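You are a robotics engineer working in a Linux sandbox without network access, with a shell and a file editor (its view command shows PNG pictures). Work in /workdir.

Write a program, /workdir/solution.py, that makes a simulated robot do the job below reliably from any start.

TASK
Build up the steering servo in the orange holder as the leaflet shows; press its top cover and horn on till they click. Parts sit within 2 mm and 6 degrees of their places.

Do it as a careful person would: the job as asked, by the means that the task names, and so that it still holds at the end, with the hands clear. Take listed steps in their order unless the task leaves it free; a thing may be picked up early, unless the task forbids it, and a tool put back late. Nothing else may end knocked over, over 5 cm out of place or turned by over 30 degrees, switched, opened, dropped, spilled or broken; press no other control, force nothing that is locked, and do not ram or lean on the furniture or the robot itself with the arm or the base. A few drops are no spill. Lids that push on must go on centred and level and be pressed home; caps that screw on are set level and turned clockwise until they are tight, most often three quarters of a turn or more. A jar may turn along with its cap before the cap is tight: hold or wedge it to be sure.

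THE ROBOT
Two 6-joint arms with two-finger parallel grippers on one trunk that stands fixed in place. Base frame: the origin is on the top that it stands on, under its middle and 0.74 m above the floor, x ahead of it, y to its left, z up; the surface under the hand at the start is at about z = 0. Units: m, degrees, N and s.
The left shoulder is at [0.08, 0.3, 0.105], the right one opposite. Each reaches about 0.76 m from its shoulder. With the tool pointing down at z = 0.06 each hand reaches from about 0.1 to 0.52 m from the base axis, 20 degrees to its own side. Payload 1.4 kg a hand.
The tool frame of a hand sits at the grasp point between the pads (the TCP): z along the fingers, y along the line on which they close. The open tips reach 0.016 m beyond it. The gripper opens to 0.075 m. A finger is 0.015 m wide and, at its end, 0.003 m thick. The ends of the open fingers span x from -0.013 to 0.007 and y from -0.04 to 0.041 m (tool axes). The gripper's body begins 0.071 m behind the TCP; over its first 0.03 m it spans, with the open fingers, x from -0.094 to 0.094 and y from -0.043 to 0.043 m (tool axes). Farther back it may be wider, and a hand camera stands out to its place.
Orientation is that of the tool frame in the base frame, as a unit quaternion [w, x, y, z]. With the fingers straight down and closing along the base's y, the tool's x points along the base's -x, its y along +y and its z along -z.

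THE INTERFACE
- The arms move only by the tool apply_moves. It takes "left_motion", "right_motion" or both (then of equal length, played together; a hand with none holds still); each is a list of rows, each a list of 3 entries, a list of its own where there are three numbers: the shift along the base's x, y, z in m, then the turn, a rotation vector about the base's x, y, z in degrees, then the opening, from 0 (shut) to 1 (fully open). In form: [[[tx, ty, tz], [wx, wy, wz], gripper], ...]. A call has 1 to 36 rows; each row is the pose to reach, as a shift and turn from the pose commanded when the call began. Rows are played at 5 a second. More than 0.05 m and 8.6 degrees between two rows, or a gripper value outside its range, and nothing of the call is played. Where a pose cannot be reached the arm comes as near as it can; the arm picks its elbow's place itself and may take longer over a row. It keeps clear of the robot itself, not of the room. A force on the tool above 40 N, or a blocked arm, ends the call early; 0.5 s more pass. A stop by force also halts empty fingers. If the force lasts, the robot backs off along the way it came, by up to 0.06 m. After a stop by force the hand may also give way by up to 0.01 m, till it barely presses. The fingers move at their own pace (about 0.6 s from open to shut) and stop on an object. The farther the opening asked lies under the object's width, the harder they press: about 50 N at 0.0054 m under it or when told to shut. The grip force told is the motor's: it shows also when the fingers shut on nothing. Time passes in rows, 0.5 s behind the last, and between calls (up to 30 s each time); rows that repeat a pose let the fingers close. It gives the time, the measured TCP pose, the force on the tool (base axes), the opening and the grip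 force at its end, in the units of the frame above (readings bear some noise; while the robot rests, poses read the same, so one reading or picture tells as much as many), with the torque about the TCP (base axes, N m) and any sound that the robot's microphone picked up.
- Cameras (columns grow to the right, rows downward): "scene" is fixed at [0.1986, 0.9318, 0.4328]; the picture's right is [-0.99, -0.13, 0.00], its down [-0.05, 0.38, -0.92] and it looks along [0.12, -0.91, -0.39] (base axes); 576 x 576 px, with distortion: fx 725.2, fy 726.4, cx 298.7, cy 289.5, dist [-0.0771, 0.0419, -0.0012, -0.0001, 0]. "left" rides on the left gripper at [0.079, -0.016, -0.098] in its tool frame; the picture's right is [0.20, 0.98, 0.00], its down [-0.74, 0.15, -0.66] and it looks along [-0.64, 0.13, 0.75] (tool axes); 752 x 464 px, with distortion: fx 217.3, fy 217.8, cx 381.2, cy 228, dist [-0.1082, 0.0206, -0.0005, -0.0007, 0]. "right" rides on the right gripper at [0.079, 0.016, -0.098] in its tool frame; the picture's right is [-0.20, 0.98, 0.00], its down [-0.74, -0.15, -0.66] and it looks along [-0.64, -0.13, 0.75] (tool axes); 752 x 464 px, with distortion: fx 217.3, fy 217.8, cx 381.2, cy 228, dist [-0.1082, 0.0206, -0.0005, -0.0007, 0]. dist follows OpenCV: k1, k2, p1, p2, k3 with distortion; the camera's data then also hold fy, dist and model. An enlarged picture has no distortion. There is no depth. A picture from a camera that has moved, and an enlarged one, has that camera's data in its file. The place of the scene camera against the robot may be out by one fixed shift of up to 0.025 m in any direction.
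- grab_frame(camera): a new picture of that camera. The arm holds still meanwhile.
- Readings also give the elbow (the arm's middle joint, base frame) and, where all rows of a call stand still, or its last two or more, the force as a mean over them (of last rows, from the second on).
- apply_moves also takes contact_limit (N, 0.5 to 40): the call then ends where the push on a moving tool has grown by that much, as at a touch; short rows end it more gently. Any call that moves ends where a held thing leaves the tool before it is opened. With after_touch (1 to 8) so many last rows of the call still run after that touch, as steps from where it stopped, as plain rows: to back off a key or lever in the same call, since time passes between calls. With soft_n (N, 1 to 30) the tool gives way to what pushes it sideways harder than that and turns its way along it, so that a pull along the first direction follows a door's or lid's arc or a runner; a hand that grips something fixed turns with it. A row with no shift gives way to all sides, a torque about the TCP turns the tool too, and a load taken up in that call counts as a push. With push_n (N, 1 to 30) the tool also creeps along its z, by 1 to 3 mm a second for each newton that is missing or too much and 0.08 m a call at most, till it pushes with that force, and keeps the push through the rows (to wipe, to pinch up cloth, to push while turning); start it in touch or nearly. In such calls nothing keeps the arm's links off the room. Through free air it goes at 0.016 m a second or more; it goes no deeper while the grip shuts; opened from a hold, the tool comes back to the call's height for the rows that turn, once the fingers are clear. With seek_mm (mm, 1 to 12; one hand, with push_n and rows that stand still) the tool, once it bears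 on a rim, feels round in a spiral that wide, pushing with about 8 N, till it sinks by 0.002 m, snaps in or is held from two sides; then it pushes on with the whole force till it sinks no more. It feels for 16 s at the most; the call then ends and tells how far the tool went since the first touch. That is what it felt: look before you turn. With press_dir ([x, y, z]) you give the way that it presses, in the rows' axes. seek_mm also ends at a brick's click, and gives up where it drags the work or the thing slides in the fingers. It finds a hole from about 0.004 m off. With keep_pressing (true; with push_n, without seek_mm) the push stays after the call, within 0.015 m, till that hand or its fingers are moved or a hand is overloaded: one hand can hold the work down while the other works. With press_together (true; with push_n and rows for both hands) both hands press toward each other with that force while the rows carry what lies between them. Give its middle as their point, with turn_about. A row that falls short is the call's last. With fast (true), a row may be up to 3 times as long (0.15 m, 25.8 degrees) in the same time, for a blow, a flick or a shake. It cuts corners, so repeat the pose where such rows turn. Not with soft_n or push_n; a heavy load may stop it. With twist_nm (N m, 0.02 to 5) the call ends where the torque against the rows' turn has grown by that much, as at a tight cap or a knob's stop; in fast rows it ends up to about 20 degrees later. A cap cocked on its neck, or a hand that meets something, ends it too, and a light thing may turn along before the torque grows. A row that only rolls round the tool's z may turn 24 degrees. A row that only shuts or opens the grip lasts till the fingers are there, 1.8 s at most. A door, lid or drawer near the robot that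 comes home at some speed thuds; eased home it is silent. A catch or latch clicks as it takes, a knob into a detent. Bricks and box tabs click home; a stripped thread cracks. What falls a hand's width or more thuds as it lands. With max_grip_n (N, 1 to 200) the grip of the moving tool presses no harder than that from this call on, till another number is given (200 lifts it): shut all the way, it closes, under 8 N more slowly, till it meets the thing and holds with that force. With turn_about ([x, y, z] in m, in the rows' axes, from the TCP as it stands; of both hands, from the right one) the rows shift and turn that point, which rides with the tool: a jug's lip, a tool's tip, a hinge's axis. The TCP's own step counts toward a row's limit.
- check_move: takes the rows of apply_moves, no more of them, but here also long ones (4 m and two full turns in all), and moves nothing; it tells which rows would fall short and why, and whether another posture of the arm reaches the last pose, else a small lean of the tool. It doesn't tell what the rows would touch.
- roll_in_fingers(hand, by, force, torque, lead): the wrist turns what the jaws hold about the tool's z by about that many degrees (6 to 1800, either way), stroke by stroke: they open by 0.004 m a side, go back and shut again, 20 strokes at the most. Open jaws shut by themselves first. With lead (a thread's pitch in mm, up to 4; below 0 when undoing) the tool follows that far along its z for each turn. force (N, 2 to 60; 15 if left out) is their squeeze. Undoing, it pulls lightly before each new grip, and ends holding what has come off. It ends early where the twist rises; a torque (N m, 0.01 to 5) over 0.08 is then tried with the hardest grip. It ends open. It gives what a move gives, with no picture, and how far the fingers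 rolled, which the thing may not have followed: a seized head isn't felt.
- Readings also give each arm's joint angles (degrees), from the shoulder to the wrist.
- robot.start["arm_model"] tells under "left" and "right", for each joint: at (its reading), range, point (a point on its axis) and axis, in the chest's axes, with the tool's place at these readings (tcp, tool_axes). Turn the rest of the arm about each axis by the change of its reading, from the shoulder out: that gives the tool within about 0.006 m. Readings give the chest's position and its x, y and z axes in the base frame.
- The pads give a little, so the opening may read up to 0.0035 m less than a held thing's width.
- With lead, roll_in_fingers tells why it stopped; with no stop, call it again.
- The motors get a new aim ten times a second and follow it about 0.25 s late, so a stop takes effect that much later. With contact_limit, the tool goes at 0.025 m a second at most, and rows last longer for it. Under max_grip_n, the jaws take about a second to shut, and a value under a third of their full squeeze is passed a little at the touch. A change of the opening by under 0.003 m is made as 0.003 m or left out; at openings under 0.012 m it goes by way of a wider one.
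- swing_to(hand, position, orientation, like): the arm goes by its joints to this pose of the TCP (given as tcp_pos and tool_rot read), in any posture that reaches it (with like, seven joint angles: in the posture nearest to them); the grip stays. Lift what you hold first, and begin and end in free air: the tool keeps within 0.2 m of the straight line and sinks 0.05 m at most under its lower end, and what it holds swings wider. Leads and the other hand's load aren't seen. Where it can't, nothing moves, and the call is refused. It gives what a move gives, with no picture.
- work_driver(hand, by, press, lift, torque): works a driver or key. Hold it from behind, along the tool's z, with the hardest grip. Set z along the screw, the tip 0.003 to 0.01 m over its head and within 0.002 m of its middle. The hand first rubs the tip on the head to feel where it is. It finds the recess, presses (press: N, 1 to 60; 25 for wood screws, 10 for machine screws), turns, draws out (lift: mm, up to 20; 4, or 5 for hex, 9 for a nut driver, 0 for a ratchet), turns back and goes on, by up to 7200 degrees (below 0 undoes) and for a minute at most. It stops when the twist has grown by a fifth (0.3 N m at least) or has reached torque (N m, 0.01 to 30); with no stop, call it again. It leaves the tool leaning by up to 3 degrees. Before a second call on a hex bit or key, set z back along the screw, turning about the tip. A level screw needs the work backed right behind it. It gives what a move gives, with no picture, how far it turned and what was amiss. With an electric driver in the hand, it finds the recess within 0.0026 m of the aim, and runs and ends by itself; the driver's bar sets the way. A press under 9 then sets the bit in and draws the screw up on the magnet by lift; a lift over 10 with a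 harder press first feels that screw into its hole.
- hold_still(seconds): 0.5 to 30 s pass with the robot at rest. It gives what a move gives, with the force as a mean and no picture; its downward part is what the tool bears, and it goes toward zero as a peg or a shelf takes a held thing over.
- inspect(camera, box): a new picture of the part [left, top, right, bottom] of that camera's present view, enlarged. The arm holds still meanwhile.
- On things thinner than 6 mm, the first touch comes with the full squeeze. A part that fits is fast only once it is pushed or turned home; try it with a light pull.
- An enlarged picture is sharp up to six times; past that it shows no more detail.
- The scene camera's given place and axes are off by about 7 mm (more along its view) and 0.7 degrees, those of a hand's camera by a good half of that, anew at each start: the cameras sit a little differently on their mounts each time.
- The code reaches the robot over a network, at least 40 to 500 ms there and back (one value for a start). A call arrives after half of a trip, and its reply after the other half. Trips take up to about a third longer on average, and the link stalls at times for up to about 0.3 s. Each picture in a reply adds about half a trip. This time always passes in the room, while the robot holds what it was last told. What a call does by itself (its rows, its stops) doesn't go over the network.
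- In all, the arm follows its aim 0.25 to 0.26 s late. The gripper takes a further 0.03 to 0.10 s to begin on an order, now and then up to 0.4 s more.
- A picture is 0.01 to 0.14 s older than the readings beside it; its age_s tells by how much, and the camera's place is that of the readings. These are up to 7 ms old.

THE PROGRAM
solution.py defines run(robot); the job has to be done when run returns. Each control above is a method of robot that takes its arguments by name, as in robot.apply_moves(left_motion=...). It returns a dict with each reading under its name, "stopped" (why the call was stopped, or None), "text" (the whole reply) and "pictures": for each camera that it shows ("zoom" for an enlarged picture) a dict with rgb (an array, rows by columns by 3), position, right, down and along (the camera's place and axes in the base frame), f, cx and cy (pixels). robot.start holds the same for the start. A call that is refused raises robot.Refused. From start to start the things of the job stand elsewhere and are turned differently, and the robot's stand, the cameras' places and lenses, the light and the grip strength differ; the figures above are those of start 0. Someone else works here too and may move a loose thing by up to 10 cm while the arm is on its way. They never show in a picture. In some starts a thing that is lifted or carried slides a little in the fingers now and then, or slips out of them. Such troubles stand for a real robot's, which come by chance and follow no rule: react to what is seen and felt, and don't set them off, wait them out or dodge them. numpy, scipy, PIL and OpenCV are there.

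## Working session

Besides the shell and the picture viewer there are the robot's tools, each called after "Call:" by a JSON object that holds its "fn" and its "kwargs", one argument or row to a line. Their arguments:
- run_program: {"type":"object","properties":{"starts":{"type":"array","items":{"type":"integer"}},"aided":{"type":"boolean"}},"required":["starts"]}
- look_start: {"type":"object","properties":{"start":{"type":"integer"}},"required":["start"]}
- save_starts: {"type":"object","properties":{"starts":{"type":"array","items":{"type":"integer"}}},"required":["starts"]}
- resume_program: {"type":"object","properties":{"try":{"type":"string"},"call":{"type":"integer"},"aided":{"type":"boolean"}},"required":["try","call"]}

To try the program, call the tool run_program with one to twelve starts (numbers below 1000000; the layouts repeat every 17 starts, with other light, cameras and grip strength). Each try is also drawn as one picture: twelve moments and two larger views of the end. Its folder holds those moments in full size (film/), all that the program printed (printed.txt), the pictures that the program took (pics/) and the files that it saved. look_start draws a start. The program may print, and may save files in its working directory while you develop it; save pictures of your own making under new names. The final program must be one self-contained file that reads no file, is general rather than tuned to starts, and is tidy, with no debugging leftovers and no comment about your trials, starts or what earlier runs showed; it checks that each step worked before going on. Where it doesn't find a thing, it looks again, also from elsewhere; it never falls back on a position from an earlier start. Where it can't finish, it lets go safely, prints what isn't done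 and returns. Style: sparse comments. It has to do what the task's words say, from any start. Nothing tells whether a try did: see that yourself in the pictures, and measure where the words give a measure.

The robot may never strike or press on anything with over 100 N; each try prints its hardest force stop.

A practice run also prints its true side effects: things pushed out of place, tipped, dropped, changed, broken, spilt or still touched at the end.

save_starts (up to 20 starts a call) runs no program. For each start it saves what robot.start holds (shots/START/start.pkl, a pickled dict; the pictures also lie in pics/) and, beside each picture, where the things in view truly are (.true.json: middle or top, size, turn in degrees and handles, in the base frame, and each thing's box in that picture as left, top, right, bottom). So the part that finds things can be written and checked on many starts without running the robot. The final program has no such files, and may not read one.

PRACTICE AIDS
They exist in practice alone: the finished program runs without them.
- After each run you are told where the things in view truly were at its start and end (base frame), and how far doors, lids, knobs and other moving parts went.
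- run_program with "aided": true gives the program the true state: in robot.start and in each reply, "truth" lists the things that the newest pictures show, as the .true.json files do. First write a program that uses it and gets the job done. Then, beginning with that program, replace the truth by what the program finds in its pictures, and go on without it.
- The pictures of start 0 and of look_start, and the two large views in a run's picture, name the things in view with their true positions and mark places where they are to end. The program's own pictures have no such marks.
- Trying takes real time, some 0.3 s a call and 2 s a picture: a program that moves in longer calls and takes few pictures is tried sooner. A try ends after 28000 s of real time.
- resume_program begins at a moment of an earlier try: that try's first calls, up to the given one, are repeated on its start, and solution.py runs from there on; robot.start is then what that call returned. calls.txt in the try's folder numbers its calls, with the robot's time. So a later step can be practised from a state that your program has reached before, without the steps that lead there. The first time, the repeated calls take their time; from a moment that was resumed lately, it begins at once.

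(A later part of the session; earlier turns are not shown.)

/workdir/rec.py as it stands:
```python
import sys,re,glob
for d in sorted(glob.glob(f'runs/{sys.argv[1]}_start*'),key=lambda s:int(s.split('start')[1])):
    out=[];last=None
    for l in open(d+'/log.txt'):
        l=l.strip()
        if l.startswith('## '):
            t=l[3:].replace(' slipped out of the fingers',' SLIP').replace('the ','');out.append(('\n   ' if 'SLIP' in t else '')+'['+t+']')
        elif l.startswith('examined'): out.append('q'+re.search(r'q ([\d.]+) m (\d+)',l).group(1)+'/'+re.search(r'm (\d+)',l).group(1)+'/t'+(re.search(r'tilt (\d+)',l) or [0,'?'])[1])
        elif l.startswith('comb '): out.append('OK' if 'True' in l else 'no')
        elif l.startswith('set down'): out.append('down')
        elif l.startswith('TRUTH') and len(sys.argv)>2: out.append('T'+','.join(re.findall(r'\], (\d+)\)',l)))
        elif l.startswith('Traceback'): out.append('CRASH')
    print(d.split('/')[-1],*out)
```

```bash
cd /workdir && python3 rec.py 034 t | cut -c1-900; echo; grep -n "white gear" runs/034_start39/log.txt | head -5; sed -n '/will drop white/,$p' runs/034_start39/log.txt | head -70 | cut -c1-190
```

```text
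034_start35 
   [case SLIP] q0.97/114/t0 OK T0 
   [brass gear SLIP] OK T0,0,0 
   [ball bearing SLIP] q0.88/62/t0 OK T0 
   [dust seal SLIP] q0.95/48/t0 OK T180 [The servo is built.]
034_start36 
   [brass gear SLIP] q0.77/81/t0 OK T0,0,0 down [brass gear does not go home] down [brass gear does not go home] down [right arm cannot get there] [brass gear is not where it was] q0.56/18/t89 no T0,0,54 q0.78/81/t0 OK T0,0,54 [black gear is not where it was] no T0,0,137 q0.34/15/t20 q0.20/7/t88 q0.34/8/t69 no T0,0,137 q0.35/12/t20 q0.39/15/t44 q0.28/10/t91 no T0,0,137 [cannot find black gear] q0.28/9/t109 no T0,0,137 q0.44/19/t71 q0.27/9/t89 q0.18/6/t70 no T0,0,137 q0.41/18/t72 q0.49/23/t161 q0.26/9/t89 no T0,0,137 [cannot find black gear] q0.26/8/t110 q0.31/13/t86 no T0,0,137 q0.41/18/t92 q0.28/8/t44 q0.22/5/t45 no T0,0,137 q0.47/21/t161 q0.41/15/t45 q0.34/12/t110 no T0,0,137 [cannot find black gear] q0.32/12/t108 q0.36/11/t109 no T0,0,137 q0.40/17/t109 q0.26/7/t44 q0.31/9/t88 no T0,0,137 q0.37/14/t18 q0.39/14/t70 q0.49/23/t162 no T0,0,137 [cannot find black gear] no T0,0,137 q0.35/17/
   [black gear SLIP] q0.45/16/t69 q0.66/17/t156 q0.50/24/t162 no T0,0,0 q0.35/10/t85 q0.33/11/t138 q0.34/12/t47 no T0,0,0 q0.49/12/t61 q0.28/8/t48 q0.40/19/t138 no T0,0,0 [cannot find black gear] q0.49/19/t68 q0.82/20/t157 q0.49/22/t162 no T0,0,0 q0.00/0/t? q0.29/9/t139 q0.43/17/t71 no T0,0,0 q0.37/12/t46 q0.45/12/t62 q0.33/12/t139 no T0,0,0 [cannot find black gear] q0.44/18/t47 q0.66/20/t158 q0.48/23/t179 no T0,0,0 q0.35/9/t110 q0.00/0/t? q0.44/10/t67 no T0,0,0 q0.35/11/t46 q0.47/23/t141 q0.45/19/t141 no T0,0,0 [cannot find black gear] q0.79/17/t157 q0.50/23/t161 no T0,0,0 q0.34/11/t47 q0.31/10/t45 q0.00/0/t? no T0,0,0 q0.35/12/t44 q0.41/11/t65 q0.38/9/t69 no T0,0,0 [cannot find black gear] q0.73/16/t20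 q0.45/19/t89 q0.48/24/t179 no T0,0,0 q0.30/9/t138 q0.34/9/t91 q0.00/0/t? no T0,0,0 q0.34/11/t71 q0.28/9/t141 q0.29/9/t137 no T0,0,0 [cannot find black gear] [Not done: black gear, output
034_start38 
   [case SLIP] q0.32/14/t179 q0.94/111/t0 OK T0 
   [brass gear SLIP] q0.68/60/t0 OK T0,0,0 
   [black gear SLIP] q0.71/73/t0 OK T0,0,0 
   [black gear SLIP] OK T0,0,0 
   [top cover SLIP] q0.84/94/t0 OK T0 [The servo is built.]
034_start39 
   [case SLIP] q0.68/45/t15 OK T11 down q0.99/101/t0 OK T0 
   [white gear SLIP] q0.53/26/t40 no T143,0,0 q0.80/62/t140 OK T143,0,0 [cannot get fingers round white gear] q0.79/62/t141 OK T143,0,0 [cannot get fingers round white gear] q0.79/62/t140 OK T143,0,0 [cannot get fingers round white gear] q0.80/62/t140 OK T143,0,0 [cannot get fingers round white gear] q0.79/61/t140 OK T143,0,0 [cannot get fingers round white gear] q0.80/62/t141 OK T143,0,0 [cannot get fingers round white gear] q0.79/61/t140 OK T143,0,0 [cannot get fingers round white gear] q0.80/62/t140 OK T143,0,0 [cannot get fingers round white gear] q0.80/62/t141 OK T143,0,0 [cannot get fingers round white gear] q0.80/62/t140 OK T143,0,0 [cannot get fingers round white gear] q0.79/61/t140 OK T143,0,0 [cannot get fingers round white gear] [Not done: white gear, brass gear, black gear, output gear, ball bearing, top cover, dust seal, horn]
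034_start40 
   [brass gear SLIP] q0.67/65/t0 OK T0,0,0 
   [black gear SLIP] OK T0,0,0 
   [output gear SLIP] q0.61/48/t110 OK T110 down q0.69/69/t0 OK T0 
   [top cover SLIP] q0.84/97/t0 OK T0 [The servo is built.]
034_start41 
   [case SLIP] q0.99/98/t0 OK T0 
   [white gear SLIP] q0.62/52/t0 OK T0,0,0 
   [ball bearing SLIP] OK T0 
   [top cover SLIP] q0.84/95/t0 OK T0 [The servo is built.]
034_start42 
   [case SLIP] q0.97/100/t0 OK T0 
   [black gear SLIP] q0.69/60/t179 OK T0,0,180 down q0.71/62/t179 OK T0,0,180 down q0.71/63/t179 OK T0,0,180 down q0.74/67/t179 OK T0,0,180 down q0.72/65/t179 OK T0,0,180 down q0.72/63/t179 OK T0,0,180 down q0.74/67/t179 OK T0,0,180 down q0.86/72/t135 OK T0,0,136 down q0.72/73/t0 OK T0,0,0 
   [output gear SLIP] q0.80/71/t109 OK T110 [cannot get fingers round output gear] q0.81/74/t109 OK T110 down q0.67/64/t0 OK T0 
   [dust seal SLIP] q0.93/46/t0 OK T0 [The servo is built.]
034_start43 
   [case SLIP] q0.94/109/t0 OK T0 
   [ball bearing SLIP] q0.91/64/t0 OK T0 
   [dust seal SLIP] q0.95/47/t0 OK T0 
   [horn SLIP] q0.93/89/t0 OK T0 [The servo is built.]

91:== plan white gear (483.7,243.5,20.0 yaw -133.2 tilt 0.0) 34.2 left [ 22.   -52.61   0.  ] call 160
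93:  l white gear ok (486.8,245.2,20.1 yaw -132.7 tilt 0.3) f046 q=0.97 n=168 [bore:1.00 teeth:0.97]
94:  l white gear ok (486.5,245.1,20.4 yaw -132.7 tilt 0.1) f047 q=0.96 n=168 [bore:1.00 teeth:0.96]
95:  l white gear ok (486.7,245.0,20.6 yaw -132.8 tilt 0.0) f048 q=0.98 n=171 [bore:1.00 teeth:0.97]
97:== will drop white gear 13
== will drop white gear 13
## the white gear slipped out of the fingers
    combing [401.56 172.15   0.  ] call 176
  l holder ok (389.3,163.9,-2.0 yaw -135.4 tilt 0.3) f049 q=0.91 n=306 [frame:1.00 plate:1.00 rim:0.30 screws:0.88]
  l white gear NO (387.9,170.9,38.0 yaw -133.1 tilt 0.1) f050 q=0.20 n=37 [bore:0.00 teeth:0.24]
      peek [373.56 172.15  10.5 ] -> [369.17 155.31   8.52] q 0.52 m 24 tilt 50
      peek [373.56 200.15  10.5 ] -> [376.87 199.87  12.89] q 0.51 m 12 tilt 75
  l holder ok (390.6,162.4,-0.3 yaw -135.5 tilt 0.2) f051 q=0.98 n=335 [frame:1.00 plate:0.99 rim:1.00 screws:0.88]
      peek [377.17 168.25  20.7 ] -> [377.35 164.84  26.36] q 0.53 m 26 tilt 40
    examined [369.17 155.31   8.52] -> [377.35 164.84  26.36] q 0.53 m 26 (375.6,167.1,22.9 yaw 39.3 tilt 40.0)
    comb False 
    TRUTH [([0.457, 0.216, 0.006], 143), ([0.557, 0.327, 0.025], 0), ([0.595, 0.292, 0.025], 0)]
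    combing [401.56 172.15   0.  ] call 197
  l holder ok (388.7,162.5,0.1 yaw -135.6 tilt 0.3) f052 q=0.86 n=289 [frame:0.60 plate:1.00 rim:0.66 screws:0.85]
  l white gear NO (387.2,170.3,47.4 yaw -130.3 tilt 0.0) f053 q=0.20 n=36 [bore:0.00 teeth:0.23]
      peek [429.56 200.15  10.5 ] -> [455.52 205.31  13.52] q 0.95 m 73 tilt 141
      peek [457.56 200.15   4.5 ] -> [456.94 207.08   9.87] q 0.93 m 74 tilt 141
      peek [457.56 228.15   4.5 ] -> [459.43 210.32   3.86] q 0.81 m 57 tilt 142
      peek [485.56 116.15   4.5 ] -> [489.51 106.01   0.19] q 0.62 m 20 tilt 114
      peek [513.56 144.15   4.5 ] -> [518.29 137.93   2.22] q 0.66 m 20 tilt 113
  l holder ok (390.2,164.4,-0.7 yaw -135.5 tilt 0.2) f054 q=0.93 n=325 [frame:1.00 plate:0.99 rim:0.50 screws:0.91]
  l peg block ok (542.2,263.9,1.5 yaw -132.8 tilt 0.1) f055 q=0.99 n=150 [slab:0.99]
  l holder ok (389.3,162.1,-0.4 yaw -135.8 tilt 0.4) f056 q=0.90 n=348 [frame:0.99 plate:0.85 rim:0.95 screws:0.96]
  l peg block ok (543.2,263.2,0.6 yaw -132.7 tilt 0.4) f057 q=0.97 n=143 [slab:0.97]
  l holder ok (390.0,165.2,-0.1 yaw -135.4 tilt 0.2) f058 q=0.96 n=280 [frame:1.00 plate:1.00 rim:0.51 screws:0.97]
  l peg block ok (542.8,264.7,1.0 yaw -132.7 tilt 0.1) f059 q=1.00 n=181 [slab:1.00]
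      r060
    examined [456.94 207.08   9.87] -> [458.7  209.28   6.67] q 0.80 m 62 (460.9,207.5,10.1 yaw -120.1 tilt 140.4)
    comb True (460.9,207.5,10.8 yaw -120.1 tilt 140.4)
    TRUTH [([0.457, 0.216, 0.006], 143), ([0.557, 0.327, 0.025], 0), ([0.595, 0.292, 0.025], 0)]
== plan white gear (460.9,207.5,10.8 yaw -120.1 tilt 140.4) -153.5 left [ 22.   -38.64  44.  ] call 252
  l holder ok (388.3,164.1,2.4 yaw -135.6 tilt 0.2) f061 q=0.88 n=90 [frame:1.00 plate:0.88 rim:0.48 screws:1.00]
  l peg block ok (542.6,264.2,0.7 yaw -132.8 tilt 0.2) f062 q=0.97 n=196 [slab:0.97]
  l track ok (460.6,207.8,10.8 yaw -118.4 tilt 141.5) f063 q=0.90 n=95 [bore:1.00 disc:1.00 face:0.63 hub:0.62]
  l track ok (460.3,207.8,10.4 yaw -118.3 tilt 142.6) f064 q=0.88 n=63 [disc:0.90 face:0.95 hub:0.77]
  l track ok (460.1,207.4,10.3 yaw -117.4 tilt 142.9) f065 q=0.59 n=57 [bore:0.42 disc:0.59 face:0.91 hub:0.67]
  l track ok (459.6,206.4,10.2 yaw -117.3 tilt 143.6) f066 q=0.62 n=58 [bore:0.50 disc:0.59 face:0.87 hub:0.71]
  ! take cannot get the fingers round the white gear f066 q=0.62 n=58 [bore:0.50 disc:0.59 face:0.87 hub:0.71]
## cannot get the fingers round the white gear
    combing [459.58 206.4    0.  ] call 264
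  l holder ok (389.1,163.1,-0.9 yaw -135.6 tilt 0.1) f067 q=0.90 n=375 [frame:0.89 plate:1.00 rim:0.52 screws:0.86]
  l peg block ok (547.5,265.1,-2.6 yaw -132.8 tilt 0.3) f068 q=0.97 n=142 [slab:0.97]
      peek [459.58 206.4    4.5 ] -> [457.6  209.2   10.42] q 0.89 m 72 tilt 142
      peek [403.58 206.4   10.5 ] -> [397.28 190.1    7.  ] q 0.60 m 22 tilt 105
      peek [403.58 178.4   48.5 ] -> [394.9  187.9   37.33] q 0.71 m 27 tilt 76
  l holder ok (390.4,164.7,0.5 yaw -135.4 tilt 0.3) f069 q=0.94 n=332 [frame:1.00 plate:1.00 rim:0.54 screws:0.91]
  l peg block ok (542.2,264.1,2.3 yaw -132.7 tilt 0.1) f070 q=0.99 n=157 [slab:0.99]
  l holder ok (390.0,161.1,1.5 yaw -135.8 tilt 0.5) f071 q=0.93 n=207 [frame:0.95 plate:0.93 rim:0.94 screws:0.88]
  l peg block ok (543.2,263.8,0.4 yaw -132.7 tilt 0.4) f072 q=0.95 n=144 [slab:0.95]
  l holder ok (389.5,165.0,-1.6 yaw -135.5 tilt 0.1) f073 q=0.96 n=260 [frame:1.00 plate:1.00 rim:0.63 screws:0.92]
  l peg block ok (542.9,264.8,1.0 yaw -132.7 tilt 0.1) f074 q=1.00 n=170 [slab:1.00]
      r075
    examined [457.6  209.2   10.42] -> [458.69 209.24   6.56] q 0.79 m 62 (461.0,207.6,10.1 yaw -129.4 tilt 141.2)
    comb True (461.0,207.6,10.7 yaw -129.4 tilt 141.2)
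    TRUTH [([0.457, 0.216, 0.006], 143), ([0.557, 0.327, 0.025], 0), ([0.595, 0.292, 0.025], 0)]
== plan white gear (461.0,207.6,10.7 yaw -129.4 tilt 141.2) -155.9 left [ 22.   -35.69  28.  ] call 293
  l holder ok (389.7,161.6,0.0 yaw -135.6 tilt 0.2) f076 q=0.96 n=196 [frame:1.00 plate:1.00 rim:0.79 screws:0.89]
  l peg block ok (542.4,264.2,1.2 yaw -132.8 tilt 0.1) f077 q=1.00 n=172 [slab:1.00]
  l track ok (460.6,207.8,10.8 yaw -130.8 tilt 141.5) f078 q=0.87 n=84 [bore:1.00 disc:0.93 face:0.73 hub:0.18]
  l track ok (460.3,207.9,10.9 yaw -131.1 tilt 142.3) f079 q=1.00 n=47 [disc:1.00 hub:1.00]
  l track ok (459.9,207.8,10.4 yaw -132.4 tilt 142.7) f080 q=0.89 n=41 [disc:0.88 hub:0.90]
  l track ok (459.7,207.7,10.1 yaw -132.9 tilt 142.9) f081 q=0.89 n=40 [disc:0.92 hub:0.80]
  ! take cannot get the fingers round the white gear f081 q=0.89 n=40 [disc:0.92 hub:0.80]
## cannot get the fingers round the white gear
    combing [459.69 207.71   0.  ] call 305
  l holder ok (388.8,162.8,-0.5 yaw -135.5 tilt 0.2) f082 q=0.93 n=403 [frame:1.00 plate:1.00 rim:0.55 screws:0.86]
  l peg block ok (547.6,265.2,-2.5 yaw -132.8 tilt 0.2) f083 q=0.97 n=142 [slab:0.97]
      peek [459.69 207.71   4.5 ] -> [457.7 209.3  10.3] q 0.90 m 73 tilt 142
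      peek [403.69 179.71  48.5 ] -> [394.9  187.9   37.45] q 0.65 m 23 tilt 76
  l holder ok (390.6,164.0,0.6 yaw -135.6 tilt 0.3) f084 q=0.93 n=324 [frame:1.00 plate:1.00 rim:0.50 screws:0.88]
```

View /workdir/runs/034_start39/film.png

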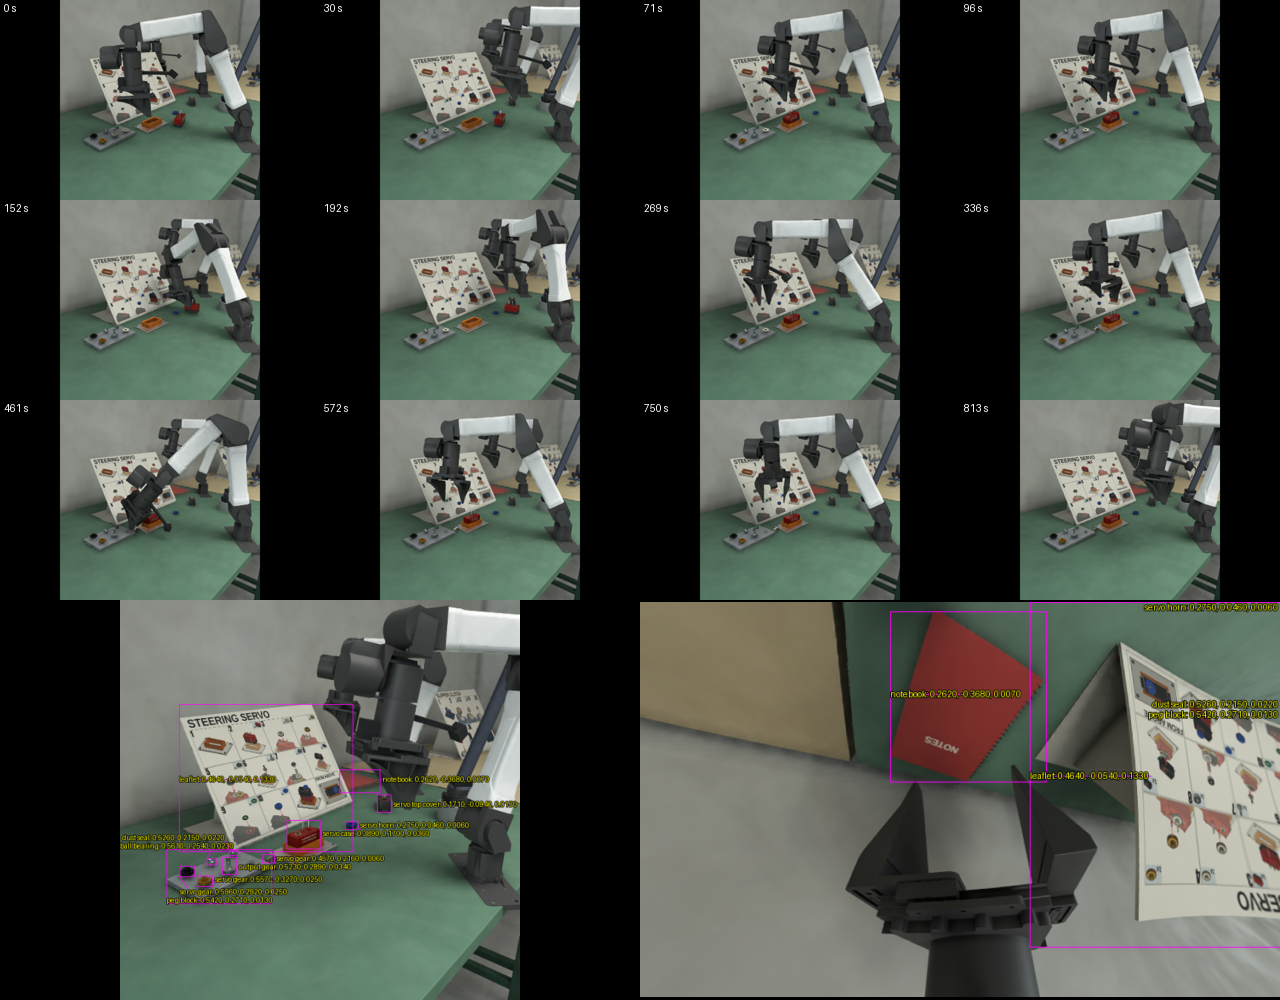

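```bash
cd /workdir && cat v.py st.py | head -50; grep "== plan white" runs/034_start39/log.txt; python3 v.py 034_start39 63 66 n=400; python3 st.py 034_start39 252 265
```

```text
from dev import *
import sys
P=[];o={}
for a in sys.argv[1:]:
    if '=' in a: k,v=a.split('=');o[k]=eval(v)
    elif '_' in a: run=a
    else: P.append(f'runs/{run}/f{int(a):03d}.pkl')
fits(P,**o)
from dev import *
import sys
def states(path):
    f=open(path,'rb');out={}
    while True:
        try: k,st=pickle.load(f)
        except EOFError: break
        out[k]=st
    return out
if __name__=='__main__':
    S=states(f'runs/{sys.argv[1]}/states.pkl');i=int(sys.argv[4]) if len(sys.argv)>4 else 0
    calls=open(f'runs/{sys.argv[1]}/calls.txt').read().split('\n')
    for k in range(int(sys.argv[2]),int(sys.argv[3])):
        a=S[k]['arms'][i];print(k,a['read'][:3,3],'aim',a['aim'][:3,3],'rot',rotvec(a['read'][:3,:3]@a['aim'][:3,:3].T),'F',a['force'],'gap %.1f'%a['gap'],a['clicked'])
== plan white gear (483.7,243.5,20.0 yaw -133.2 tilt 0.0) 34.2 left [ 22.   -52.61   0.  ] call 160
== plan white gear (460.9,207.5,10.8 yaw -120.1 tilt 140.4) -153.5 left [ 22.   -38.64  44.  ] call 252
== plan white gear (461.0,207.6,10.7 yaw -129.4 tilt 141.2) -155.9 left [ 22.   -35.69  28.  ] call 293
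== plan white gear (461.0,207.6,10.7 yaw -129.0 tilt 140.9) -157.0 left [ 22.  -35.3  44. ] call 334
== plan white gear (461.0,207.5,10.7 yaw -129.4 tilt 140.8) -161.9 left [ 22.   -35.54  28.  ] call 375
== plan white gear (461.1,207.5,10.7 yaw -129.6 tilt 140.8) -163.2 left [ 22.   -35.86  12.  ] call 416
== plan white gear (461.1,207.5,10.7 yaw -128.6 tilt 141.0) -162.9 left [ 22.   -35.32  44.  ] call 457
== plan white gear (461.1,207.5,10.7 yaw -128.9 tilt 140.9) -167.9 left [ 22.   -35.39  28.  ] call 498
== plan white gear (461.0,207.6,10.7 yaw -129.4 tilt 140.8) -168.4 left [ 22.   -35.63  12.  ] call 539
== plan white gear (461.0,207.5,10.7 yaw -129.7 tilt 141.0) -168.6 left [ 22.   -35.71  44.  ] call 580
== plan white gear (461.1,207.5,10.7 yaw -129.1 tilt 140.8) -173.6 left [ 22.   -35.45  28.  ] call 621
== plan white gear (461.0,207.5,10.7 yaw -128.7 tilt 140.9) -174.1 left [ 22.   -35.28  12.  ] call 662
252 [455.8 211.6 134.1] aim [457.03 212.   133.58] rot [ 0.44 -0.12  0.25] F [-0.9 -0.9 -0.8] gap 74.9 False
253 [454.9 217.5 132.3] aim [454.8  219.22 132.26] rot [ 0.31  0.44 -0.13] F [ 0.9  0.3 -0.2] gap 36.1 False
254 [454.9 217.5 132.3] aim [454.8  219.22 132.26] rot [ 0.31  0.44 -0.13] F [ 0.9  0.3 -0.2] gap 36.1 False
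255 [454.9 217.5 132.3] aim [454.8  219.22 132.26] rot [ 0.31  0.44 -0.13] F [ 0.9  0.3 -0.2] gap 36.1 False
256 [454.9 217.5 132.3] aim [454.8  219.22 132.26] rot [ 0.31  0.44 -0.13] F [ 0.9  0.3 -0.2] gap 36.1 False
257 [455.3 218.   52.3] aim [454.53 219.57  50.18] rot [ 0.29  0.02 -0.02] F [-0.3 -0.6 -0.2] gap 36.1 False
258 [455.3 218.   52.3] aim [454.53 219.57  50.18] rot [ 0.29  0.02 -0.02] F [-0.3 -0.6 -0.2] gap 36.1 False
259 [455.6 219.9  27.2] aim [453.6  220.9   19.44] rot [-0.12 -0.75 -0.05] F [-1.3 -0.6  2.1] gap 36.1 False
260 [455.6 219.9  27.2] aim [453.6  220.9   19.44] rot [-0.12 -0.75 -0.05] F [-1.3 -0.6  2.1] gap 36.1 False
261 [456.3 218.3  26.9] aim [452.13 219.7   11.41] rot [-0.85 -1.76  0.02] F [-3.7  0.9  5.8] gap 36.1 False
262 [456.3 218.3  26.9] aim [452.13 219.7   11.41] rot [-0.85 -1.76  0.02] F [-3.7  0.9  5.8] gap 36.1 False
263 [453.  219.8 132. ] aim [451.83 219.73 132.61] rot [0.11 0.18 0.22] F [-0.3  0.  -0.8] gap 36.1 False
264 [459.5 212.  136.9] aim [459.8  212.27 134.56] rot [-0.06 -0.2  -0.1 ] F [-4.  -0.4 -2. ] gap 75.0 False
```

View /workdir/pics/a.png

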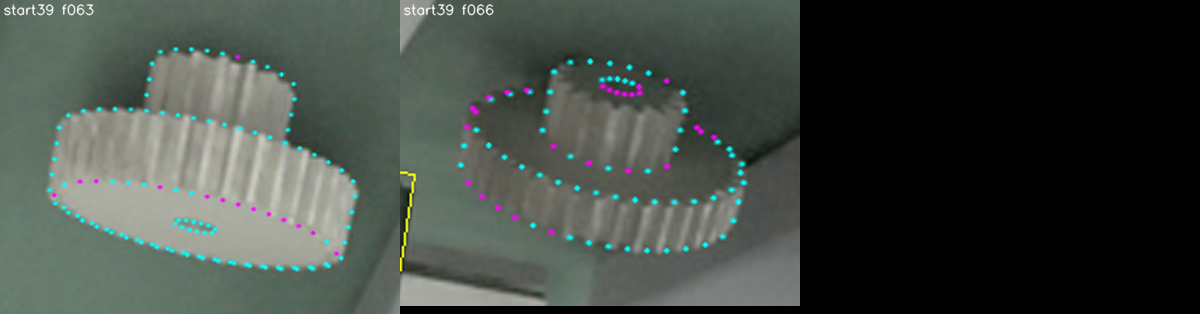

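```bash
cd /workdir && grep -n "==\|##\|>> call\|set down\|lowered\|took\|  load" runs/034_start36/log.txt | head -90 | cut -c1-200
```

```text
14:== survey holder (290.7,-161.4,0.0 yaw -91.7 tilt 0.0) peg block (168.5,19.5,0.0 yaw -127.6 tilt 0.0) leaflet (556.0,-144.0,0.0 yaw -83.0 tilt 0.0) case (418.9,-343.7,0.0 yaw -89.3 tilt 0.0) top co
15:== plan case (418.9,-343.7,0.0 yaw -89.3 tilt 0.0) 32.8 right [32.   90.65  0.  ] call 45
17:== plan case (396.5,-365.0,0.0 yaw -93.6 tilt 0.0) 31.8 right [32.  86.4  0. ] call 47
22:    took [ 1.43  0.11 38.42] gap 31.5 call 57
24:    load [ 1.41  0.07 38.65] change [-0.02  0.04 -0.23 -0.16  0.59  0.03] f016 q=0.83 n=164 [body:0.87 foot:1.00 motor:0.55 pins:0.50] gap 31.5
38:    lowered True
42:== plan white gear (116.2,-5.8,20.0 yaw -127.6 tilt 0.0) 32.4 right [22.   49.17  0.  ] call 76
47:    took [ 1.96  0.01 14.02] gap 21.3 call 87
49:    load [ 1.84 -0.12 13.29] change [-0.12  0.13  0.73  1.34 -0.26  0.32] f030 q=0.78 n=94 [bore:0.85 teeth:0.75] gap 21.3
65:    load [ 1.69 -0.15 13.33] change [-0.14  0.04 -0.04  0.16  0.74  0.06] f038 q=0.82 n=104 [bore:0.67 teeth:0.88] gap 21.3
66:    lowered True
70:== plan brass gear (179.7,80.1,20.0 yaw -127.4 tilt 0.0) 33.4 right [23.  72.5  0. ] call 110
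75:    took [ 1.43  0.01 13.17] gap 22.0 call 121
76:== will drop brass gear 11
77:## the brass gear slipped out of the fingers
93:== plan brass gear (224.6,14.7,12.0 yaw 1.7 tilt 0.0) 24.3 right [ 23.   -42.63   0.  ] call 156
96:== plan brass gear (223.8,15.9,0.0 yaw 0.0 tilt 0.0) -204.0 left [ 23.   -60.02   0.  ] call 161
98:== plan brass gear (225.6,47.1,0.0 yaw -4.4 tilt 0.0) -205.4 left [ 23.   -56.76   0.  ] call 164
102:    took [ 2.66 -0.01 13.04] gap 22.0 call 175
103:== plan brass gear (280.0,-30.0,0.0 yaw -37.9 tilt 0.0) 33.4 right [23.   50.82  0.  ] call 175
106:    set down
107:== plan brass gear (280.0,-30.0,0.0 yaw -37.9 tilt 0.0) 33.4 right [23.   50.82  0.  ] call 197
113:    took [ 2.46  0.   16.33] gap 21.7 call 213
115:    load [ 2.48 -0.11 16.69] change [ 0.11 -0.02 -0.35 -0.06  0.48 -0.46] f068 q=0.75 n=108 [bore:0.48 teeth:0.87] gap 21.7
125:    load [ 2.68 -0.06 16.46] change [-0.05 -0.2   0.22 -0.53  0.01 -0.18] f073 q=0.76 n=109 [bore:0.54 teeth:0.86] gap 21.7
126:    lowered False
127:    load [ 2.73 -0.09 16.43] change [ 0.03 -0.05  0.03  0.02 -0.09  0.18] f074 q=0.77 n=111 [bore:0.48 teeth:0.90] gap 21.7
141:    load [ 2.39 -0.14 16.89] change [ 0.05  0.34 -0.45  0.47 -0.01 -0.05] f081 q=0.74 n=109 [bore:0.40 teeth:0.90] gap 21.7
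142:    lowered False
143:    load [ 2.43 -0.14 16.84] change [ 0.   -0.03  0.05 -0.05  0.16  0.06] f082 q=0.82 n=117 [bore:0.56 teeth:0.94] gap 21.7
155:    load [ 2.94  0.01 15.15] change [-0.18 -0.53  1.68  0.15 -0.59  0.09] f088 q=0.84 n=111 [bore:0.81 teeth:0.85] gap 21.7
156:    lowered False
157:    load [ 2.97 -0.01 15.11] change [ 0.02 -0.02  0.04 -0.12  0.14 -0.01] f089 q=0.78 n=106 [bore:0.60 teeth:0.86] gap 21.7
167:    load [ 2.28 -0.12 15.76] change [ 0.13  0.69 -0.63 -3.17  0.44  0.37] f094 q=0.81 n=115 [bore:0.52 teeth:0.94] gap 21.7
168:    lowered False
169:    load [ 2.31 -0.1  15.64] change [-0.02 -0.04  0.11 -0.    0.16  0.05] f095 q=0.75 n=106 [bore:0.48 teeth:0.87] gap 21.7
179:    load [ 2.47 -0.09 15.43] change [-0.02 -0.17  0.2  -0.19 -0.05  0.08] f100 q=0.75 n=107 [bore:0.40 teeth:0.91] gap 21.7
180:    lowered False
181:    load [ 2.43 -0.09 15.48] change [-0.    0.04 -0.04  0.03 -0.03 -0.09] f101 q=0.82 n=115 [bore:0.60 teeth:0.93] gap 21.7
193:    load [ 2.38 -0.04 15.81] change [-0.04  0.07 -0.33 -0.14 -1.21 -0.35] f107 q=0.56 n=74 [bore:0.52 teeth:0.58] gap 21.7
194:    lowered False
195:    load [ 2.31 -0.12 15.2 ] change [ 0.09  0.03  0.61 -5.64  1.03  0.49] f108 q=0.71 n=95 [bore:0.46 teeth:0.83] gap 21.7
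205:    load [ 2.16 -0.15 15.39] change [ 0.03  0.17 -0.16  0.15 -0.04  0.05] f113 q=0.64 n=88 [bore:0.38 teeth:0.77] gap 21.7
206:    lowered False
207:    load [ 2.05 -0.15 15.54] change [ 0.01  0.14 -0.13  0.05 -0.08 -0.06] f114 q=0.64 n=90 [bore:0.29 teeth:0.81] gap 21.7
221:    load [ 2.2  -0.14 15.34] change [-0.02 -0.18  0.17 -0.16  0.12  0.04] f121 q=0.68 n=93 [bore:0.33 teeth:0.84] gap 21.7
222:    lowered False
223:    load [ 2.36 -0.12 15.12] change [-0.02 -0.19  0.19 -0.12 -0.04  0.01] f122 q=0.65 n=89 [bore:0.33 teeth:0.80] gap 21.7
233:    load [ 2.16 -0.11 14.86] change [-0.01  0.15  0.29  4.24  0.2  -0.14] f127 q=0.72 n=103 [bore:0.40 teeth:0.87] gap 21.7
234:    lowered False
235:    load [ 2.16 -0.09 14.85] change [-0.01 -0.    0.01  0.02 -0.09  0.03] f128 q=0.78 n=108 [bore:0.56 teeth:0.88] gap 21.7
243:    load [ 2.25 -0.09 14.7 ] change [-0.01 -0.1   0.15 -0.8   0.12  0.08] f132 q=0.73 n=101 [bore:0.52 teeth:0.82] gap 21.7
244:    lowered False
245:## the brass gear does not go home
246:== plan brass gear (280.0,-30.0,0.0 yaw -118.4 tilt 0.0) 33.2 right [23.   95.81  0.  ] call 326
249:    set down
250:== plan brass gear (280.0,-30.0,0.0 yaw -118.4 tilt 0.0) 33.2 right [23.   95.81  0.  ] call 347
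256:    took [ 3.15  0.01 16.26] gap 21.7 call 363
258:    load [ 2.73  0.01 16.07] change [-0.38 -0.18  0.19  0.39 -0.73 -0.61] f141 q=0.79 n=107 [bore:0.69 teeth:0.84] gap 21.7
268:    load [ 2.45 -0.02 16.43] change [-0.28 -0.1  -0.35 -0.23  0.28  0.06] f146 q=0.75 n=106 [bore:0.50 teeth:0.87] gap 21.7
269:    lowered False
270:    load [ 2.31 -0.04 16.61] change [-0.13 -0.05 -0.18 -0.07  0.23 -0.03] f147 q=0.74 n=104 [bore:0.54 teeth:0.83] gap 21.7
280:    load [ 2.37 -0.04 16.53] change [ 0.05  0.02  0.09  0.21 -0.11 -0.01] f152 q=0.77 n=108 [bore:0.56 teeth:0.87] gap 21.7
281:    lowered False
282:    load [ 2.63 -0.02 16.17] change [ 0.25  0.1   0.35  0.26 -0.16 -0.03] f153 q=0.83 n=112 [bore:0.73 teeth:0.88] gap 21.7
292:    load [ 2.63 -0.05 16.16] change [-0.01  0.02  0.01 -0.12 -0.03 -0.04] f158 q=0.79 n=108 [bore:0.65 teeth:0.86] gap 21.7
293:    lowered False
294:    load [ 2.47 -0.06 16.48] change [-0.16 -0.06 -0.31 -0.13  0.04  0.08] f159 q=0.77 n=110 [bore:0.54 teeth:0.88] gap 22.0
306:    load [ 2.51 -0.06 16.41] change [ 0.04  0.01  0.07 -0.06 -0.09 -0.04] f165 q=0.77 n=107 [bore:0.54 teeth:0.88] gap 21.7
307:    lowered False
308:    load [ 2.65 -0.03 16.23] change [ 0.14  0.04  0.18  0.23 -0.1   0.02] f166 q=0.78 n=108 [bore:0.58 teeth:0.88] gap 21.7
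318:    load [ 2.3  -0.09 16.61] change [-0.34 -0.11 -0.37 -0.38  0.45  0.  ] f171 q=0.78 n=111 [bore:0.54 teeth:0.90] gap 21.7
319:    lowered False
320:    load [ 2.15 -0.1  16.92] change [-0.14 -0.06 -0.31 -0.07  0.1   0.03] f172 q=0.80 n=112 [bore:0.62 teeth:0.89] gap 21.7
336:    load [ 2.29 -0.1  16.62] change [ 0.13  0.06  0.3   0.14 -0.12 -0.08] f180 q=0.74 n=106 [bore:0.42 teeth:0.89] gap 21.7
337:    lowered False
338:    load [ 2.46 -0.04 16.49] change [ 0.18  0.02  0.13  0.21 -0.35  0.12] f181 q=0.81 n=116 [bore:0.62 teeth:0.91] gap 22.0
348:    load [ 2.31 -0.08 16.58] change [-0.15 -0.02 -0.09 -0.17  0.33 -0.06] f186 q=0.81 n=114 [bore:0.62 teeth:0.91] gap 21.7
349:    lowered False
350:    load [ 2.16 -0.08 16.78] change [-0.14 -0.07 -0.21 -0.06  0.15 -0.02] f187 q=0.77 n=111 [bore:0.48 teeth:0.90] gap 22.0
360:    load [ 2.44 -0.06 16.4 ] change [ 0.27  0.1   0.38  0.14 -0.28 -0.05] f192 q=0.75 n=108 [bore:0.46 teeth:0.89] gap 21.7
361:    lowered False
362:    load [ 2.29 -0.07 16.6 ] change [-0.14 -0.05 -0.2  -0.07  0.14  0.03] f193 q=0.78 n=110 [bore:0.56 teeth:0.89] gap 21.7
376:    load [ 2.55 -0.02 16.23] change [ 0.26  0.07  0.37  0.07 -0.25  0.01] f200 q=0.84 n=113 [bore:0.73 teeth:0.89] gap 21.7
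377:    lowered False
378:    load [ 2.44 -0.03 16.4 ] change [-0.11 -0.04 -0.17  0.12  0.34 -0.01] f201 q=0.75 n=107 [bore:0.50 teeth:0.86] gap 22.0
390:    load [ 2.33 -0.05 16.53] change [-0.11 -0.03 -0.13 -0.27 -0.14 -0.02] f207 q=0.74 n=106 [bore:0.44 teeth:0.88] gap 21.7
391:    lowered False
392:## the brass gear does not go home
393:== plan brass gear (280.0,-30.0,0.0 yaw 93.5 tilt 0.0) 29.6 right [23.   50.81 16.  ] call 480
```

View /workdir/runs/034_start36/film.png

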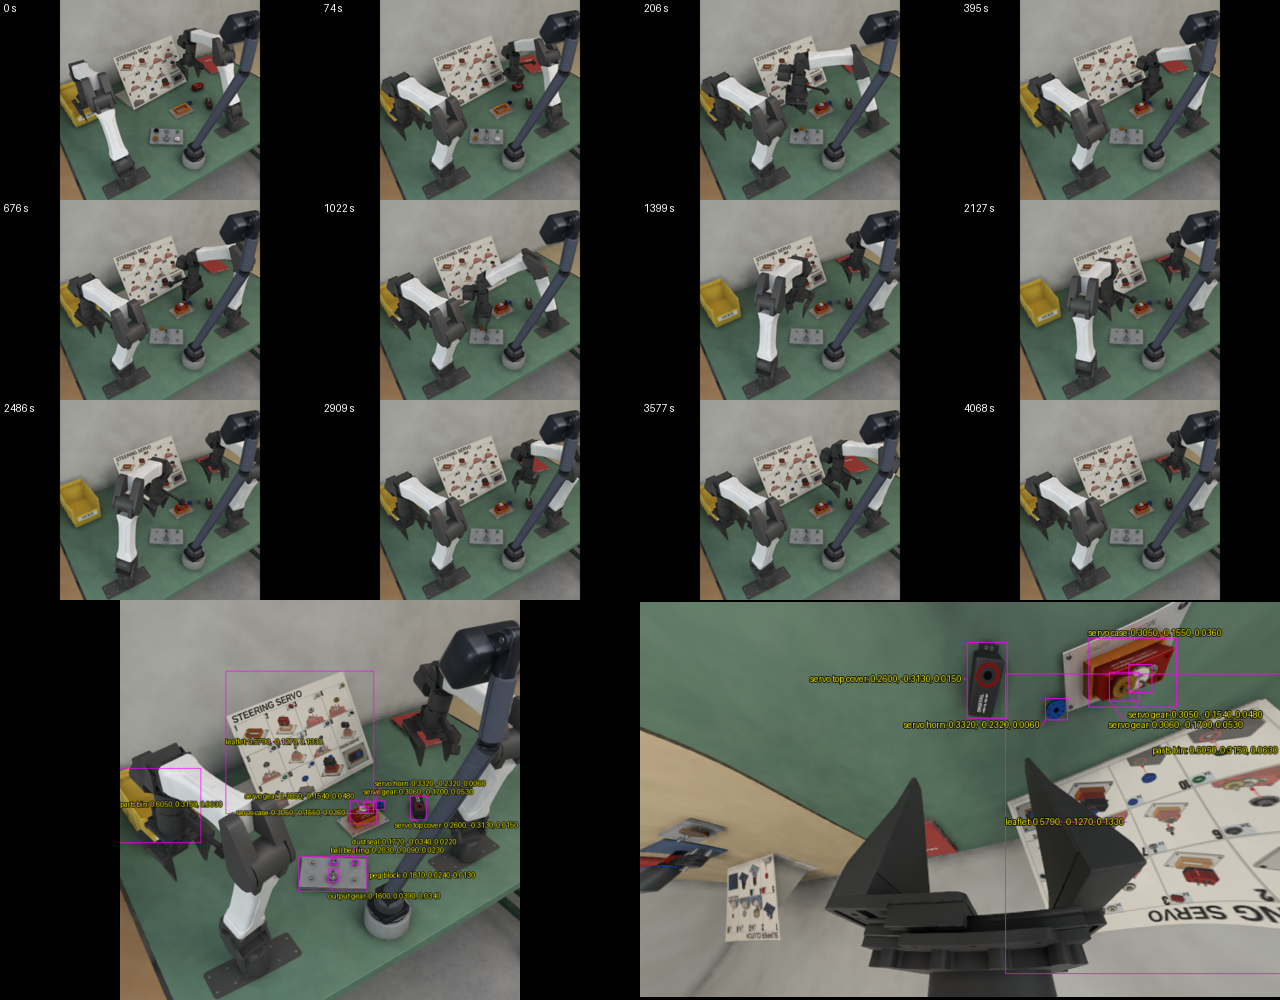

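```bash
cd /workdir && sed -n '38,41p;49,69p;77,142p' runs/034_start36/log.txt | cut -c1-170; python3 v.py 034_start36 68 73 72 141 n=400
```

```text
    lowered True
  r holder ok (290.3,-161.9,-0.4 yaw -91.6 tilt 0.4) f023 q=0.75 n=354 [frame:0.59 plate:0.89 rim:0.58 screws:0.88]
  r case ok (290.8,-161.0,5.5 yaw -91.5 tilt 0.2) f024 q=0.95 n=179 [body:0.97 motor:1.00 pins:0.64]
    set case
    load [ 1.84 -0.12 13.29] change [-0.12  0.13  0.73  1.34 -0.26  0.32] f030 q=0.78 n=94 [bore:0.85 teeth:0.75] gap 21.3
  r holder ok (290.8,-161.5,-0.6 yaw -91.7 tilt 0.2) f031 q=0.92 n=456 [frame:0.83 plate:0.97 rim:0.98 screws:0.86]
    at [-0.01 -1.07 23.  ] tilt 1.7 lag -0.4 f 0.2
  r holder ok (291.1,-160.9,0.1 yaw -91.8 tilt 0.1) f032 q=0.97 n=462 [frame:1.00 plate:0.96 rim:1.00 screws:0.91]
    at [-0.45 -0.6   2.03] tilt 0.5 lag 1.8 f 0.3
  r holder ok (290.9,-161.8,-0.3 yaw -91.6 tilt 0.1) f033 q=0.97 n=458 [frame:1.00 plate:0.96 rim:0.99 screws:0.89]
    at [ 0.35 -0.08  0.7 ] tilt 0.4 lag 1.9 f 0.7
    lower, call 96
  r holder ok (290.4,-161.0,-0.0 yaw -91.7 tilt 0.2) f034 q=0.95 n=401 [frame:0.92 plate:0.98 rim:0.97 screws:0.80]
    at [ 0.35 -0.33 14.85] tilt 0.6 lag 2.0 f 0.7
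  r holder ok (290.5,-161.2,0.3 yaw -91.7 tilt 0.2) f035 q=0.96 n=408 [frame:0.93 plate:0.99 rim:0.99 screws:0.82]
    at [ 0.68 -0.01  7.64] tilt 0.6 lag 1.9 f 0.4
  r holder ok (290.8,-161.4,-0.1 yaw -91.7 tilt 0.2) f036 q=0.96 n=403 [frame:0.93 plate:0.99 rim:0.99 screws:0.83]
    at [0.6  0.14 3.76] tilt 0.6 lag 4.9 f 4.6
  r holder ok (290.7,-161.0,-0.1 yaw -91.7 tilt 0.1) f037 q=0.96 n=386 [frame:0.95 plate:0.98 rim:0.99 screws:0.81]
    at [0.57 0.09 3.7 ] tilt 0.8 lag 10.2 f 8.1
    load [ 1.69 -0.15 13.33] change [-0.14  0.04 -0.04  0.16  0.74  0.06] f038 q=0.82 n=104 [bore:0.67 teeth:0.88] gap 21.3
    lowered True
  r holder ok (290.6,-161.3,-0.1 yaw -91.6 tilt 0.4) f039 q=0.98 n=470 [frame:1.00 plate:0.99 rim:0.99 screws:0.87]
  r white gear ok (290.8,-160.3,44.9 yaw 107.0 tilt 0.2) f040 q=0.82 n=148 [bore:0.50 teeth:0.89]
    set white gear
## the brass gear slipped out of the fingers
    combing [239.79  -9.41   0.  ] call 126
  r holder ok (287.4,-159.3,-2.7 yaw -91.7 tilt 0.1) f045 q=0.96 n=275 [frame:1.00 plate:1.00 rim:0.75 screws:1.00]
  r peg block ok (171.7,21.1,0.7 yaw -127.0 tilt 0.2) f046 q=0.94 n=160 [slab:0.94]
      peek [239.79  18.59   4.6 ] -> [225.94  18.72   7.18] q 0.60 m 48 tilt 0
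      peek [211.79  18.59  16.6 ] -> [224.57  15.34  14.56] q 0.67 m 59 tilt 0
  l holder ok (298.9,-162.8,1.5 yaw -92.1 tilt 0.3) f047 q=0.95 n=175 [frame:0.93 plate:1.00 rim:0.74 screws:0.83]
  l peg block ok (171.3,23.6,2.5 yaw -127.3 tilt 0.3) f048 q=0.96 n=239 [slab:0.96]
  l holder ok (289.4,-159.8,-1.8 yaw -91.5 tilt 0.4) f049 q=0.99 n=318 [frame:1.00 plate:0.99 rim:0.90 screws:0.92]
  l peg block ok (171.7,21.5,0.9 yaw -127.4 tilt 0.0) f050 q=0.94 n=209 [slab:0.94]
  l holder ok (290.7,-162.4,2.1 yaw -92.0 tilt 0.7) f051 q=0.96 n=330 [frame:0.93 plate:1.00 rim:0.93 screws:0.90]
  l peg block ok (172.6,21.5,-0.0 yaw -127.3 tilt 0.4) f052 q=0.94 n=165 [slab:0.94]
      r053
    examined [224.57  15.34  14.56] -> [224.62  14.67  16.18] q 0.77 m 81 (224.6,14.7,11.6 yaw 1.7 tilt 0.2)
    comb True (224.6,14.7,12.0 yaw 1.7 tilt 0.0)
    TRUTH [([0.305, -0.154, 0.048], 0), ([0.234, 0.018, 0.017], 0), ([0.233, 0.051, 0.025], 0)]
== plan brass gear (224.6,14.7,12.0 yaw 1.7 tilt 0.0) 24.3 right [ 23.   -42.63   0.  ] call 156
  r brass gear NO (224.7,15.6,9.5 yaw 2.2 tilt 0.3) f054 q=0.53 n=99 [bore:0.21 teeth:0.59]
  r brass gear ok (224.1,16.0,12.8 yaw 0.0 tilt 0.3) f055 q=0.81 n=143 [bore:1.00 teeth:0.77]
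== plan brass gear (223.8,15.9,0.0 yaw 0.0 tilt 0.0) -204.0 left [ 23.   -60.02   0.  ] call 161
  l brass gear ok (224.4,48.1,17.6 yaw -4.3 tilt 0.2) f056 q=0.88 n=169 [bore:0.29 teeth:1.00]
== plan brass gear (225.6,47.1,0.0 yaw -4.4 tilt 0.0) -205.4 left [ 23.   -56.76   0.  ] call 164
  l brass gear ok (224.6,48.8,10.1 yaw -4.2 tilt 0.8) f057 q=0.77 n=145 [bore:0.21 teeth:0.87]
  l brass gear ok (224.1,49.3,7.0 yaw -4.5 tilt 0.3) f058 q=0.80 n=158 [bore:0.36 teeth:0.91]
  l brass gear ok (223.8,50.1,2.7 yaw -4.6 tilt 0.3) f059 q=0.79 n=157 [bore:0.35 teeth:0.91]
    took [ 2.66 -0.01 13.04] gap 22.0 call 175
== plan brass gear (280.0,-30.0,0.0 yaw -37.9 tilt 0.0) 33.4 right [23.   50.82  0.  ] call 175
  l holder ok (288.3,-156.8,-21.0 yaw -92.0 tilt 1.0) f060 q=0.94 n=231 [frame:0.95 plate:1.00 rim:0.76 screws:0.79]
  l peg block ok (172.9,19.0,-7.5 yaw -127.3 tilt 1.4) f061 q=0.94 n=169 [slab:0.94]
    set down
== plan brass gear (280.0,-30.0,0.0 yaw -37.9 tilt 0.0) 33.4 right [23.   50.82  0.  ] call 197
  r brass gear ok (279.3,-30.6,-6.0 yaw -38.1 tilt 0.3) f062 q=0.73 n=137 [bore:0.29 teeth:0.81]
  r brass gear ok (278.2,-30.9,-0.9 yaw -38.3 tilt 0.1) f063 q=0.80 n=152 [bore:0.68 teeth:0.84]
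  r brass gear ok (277.1,-30.0,-0.5 yaw -38.1 tilt 0.1) f064 q=0.74 n=148 [bore:0.44 teeth:0.84]
  r brass gear ok (276.6,-29.9,0.1 yaw -38.0 tilt 0.2) f065 q=0.75 n=149 [bore:0.44 teeth:0.84]
  r brass gear ok (276.4,-29.7,0.2 yaw -38.1 tilt 0.2) f066 q=0.79 n=155 [bore:0.52 teeth:0.87]
    took [ 2.46  0.   16.33] gap 21.7 call 213
  r holder ok (292.6,-162.1,-1.1 yaw -91.9 tilt 1.0) f067 q=0.91 n=312 [frame:0.89 plate:0.97 rim:0.82 screws:0.82]
    load [ 2.48 -0.11 16.69] change [ 0.11 -0.02 -0.35 -0.06  0.48 -0.46] f068 q=0.75 n=108 [bore:0.48 teeth:0.87] gap 21.7
  r holder ok (290.8,-161.4,-0.8 yaw -91.7 tilt 0.2) f069 q=0.96 n=477 [frame:0.96 plate:1.00 rim:0.89 screws:0.91]
    at [-0.75 -0.31 17.9 ] tilt 0.2 lag -0.1 f 0.9
  r holder ok (290.7,-161.7,-0.4 yaw -91.7 tilt 0.1) f070 q=0.97 n=474 [frame:0.95 plate:1.00 rim:0.96 screws:0.93]
    at [ 0.3  -1.97  1.51] tilt 0.2 lag 1.1 f 0.1
  r holder ok (290.5,-161.2,-0.0 yaw -91.6 tilt 0.0) f071 q=0.97 n=480 [frame:0.95 plate:1.00 rim:0.98 screws:0.91]
    at [ 0.2   0.04 -0.42] tilt 0.2 lag 0.3 f -0.7
    lower, call 222
  r holder ok (290.5,-161.2,-0.5 yaw -91.7 tilt 0.1) f072 q=0.97 n=475 [frame:0.95 plate:1.00 rim:0.97 screws:0.94]
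    at [ 0.21  0.37 14.53] tilt 0.4 lag 5.4 f 4.8
    load [ 2.68 -0.06 16.46] change [-0.05 -0.2   0.22 -0.53  0.01 -0.18] f073 q=0.76 n=109 [bore:0.54 teeth:0.86] gap 21.7
    lowered False
    load [ 2.73 -0.09 16.43] change [ 0.03 -0.05  0.03  0.02 -0.09  0.18] f074 q=0.77 n=111 [bore:0.48 teeth:0.90] gap 21.7
  r holder ok (291.0,-161.8,0.3 yaw -91.7 tilt 0.1) f075 q=0.96 n=472 [frame:0.98 plate:0.99 rim:0.96 screws:0.78]
    at [0.16 0.12 1.27] tilt 0.8 lag -1.4 f -1.7
  r holder ok (291.0,-161.2,-0.3 yaw -91.8 tilt 0.2) f076 q=0.98 n=488 [frame:0.98 plate:1.00 rim:0.96 screws:0.92]
    at [-0.32  0.31  3.61] tilt 0.5 lag 1.7 f -0.3
  r holder ok (290.2,-160.8,-0.1 yaw -91.5 tilt 0.0) f077 q=0.98 n=489 [frame:0.98 plate:1.00 rim:0.96 screws:0.90]
    at [-0.01  0.89 -0.09] tilt 0.3 lag 1.6 f 1.4
  r holder ok (291.4,-162.0,0.7 yaw -91.8 tilt 0.8) f078 q=0.90 n=378 [frame:0.88 plate:0.96 rim:0.88 screws:0.74]
    at [-0.44 -0.6  -0.46] tilt 0.1 lag 1.5 f -0.3
  r holder ok (290.4,-161.0,-0.3 yaw -91.7 tilt 0.2) f079 q=0.97 n=484 [frame:0.98 plate:1.00 rim:0.98 screws:0.84]
    at [ 0.25 -0.33 -0.49] tilt 0.1 lag 1.0 f -0.7
    lower, call 236
  r holder ok (290.7,-161.4,-0.0 yaw -91.6 tilt 0.1) f080 q=0.98 n=486 [frame:0.98 plate:0.99 rim:0.98 screws:0.94]
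    at [-0.07  0.55 14.9 ] tilt 0.4 lag 6.9 f 5.0
    load [ 2.39 -0.14 16.89] change [ 0.05  0.34 -0.45  0.47 -0.01 -0.05] f081 q=0.74 n=109 [bore:0.40 teeth:0.90] gap 21.7
    lowered False
```

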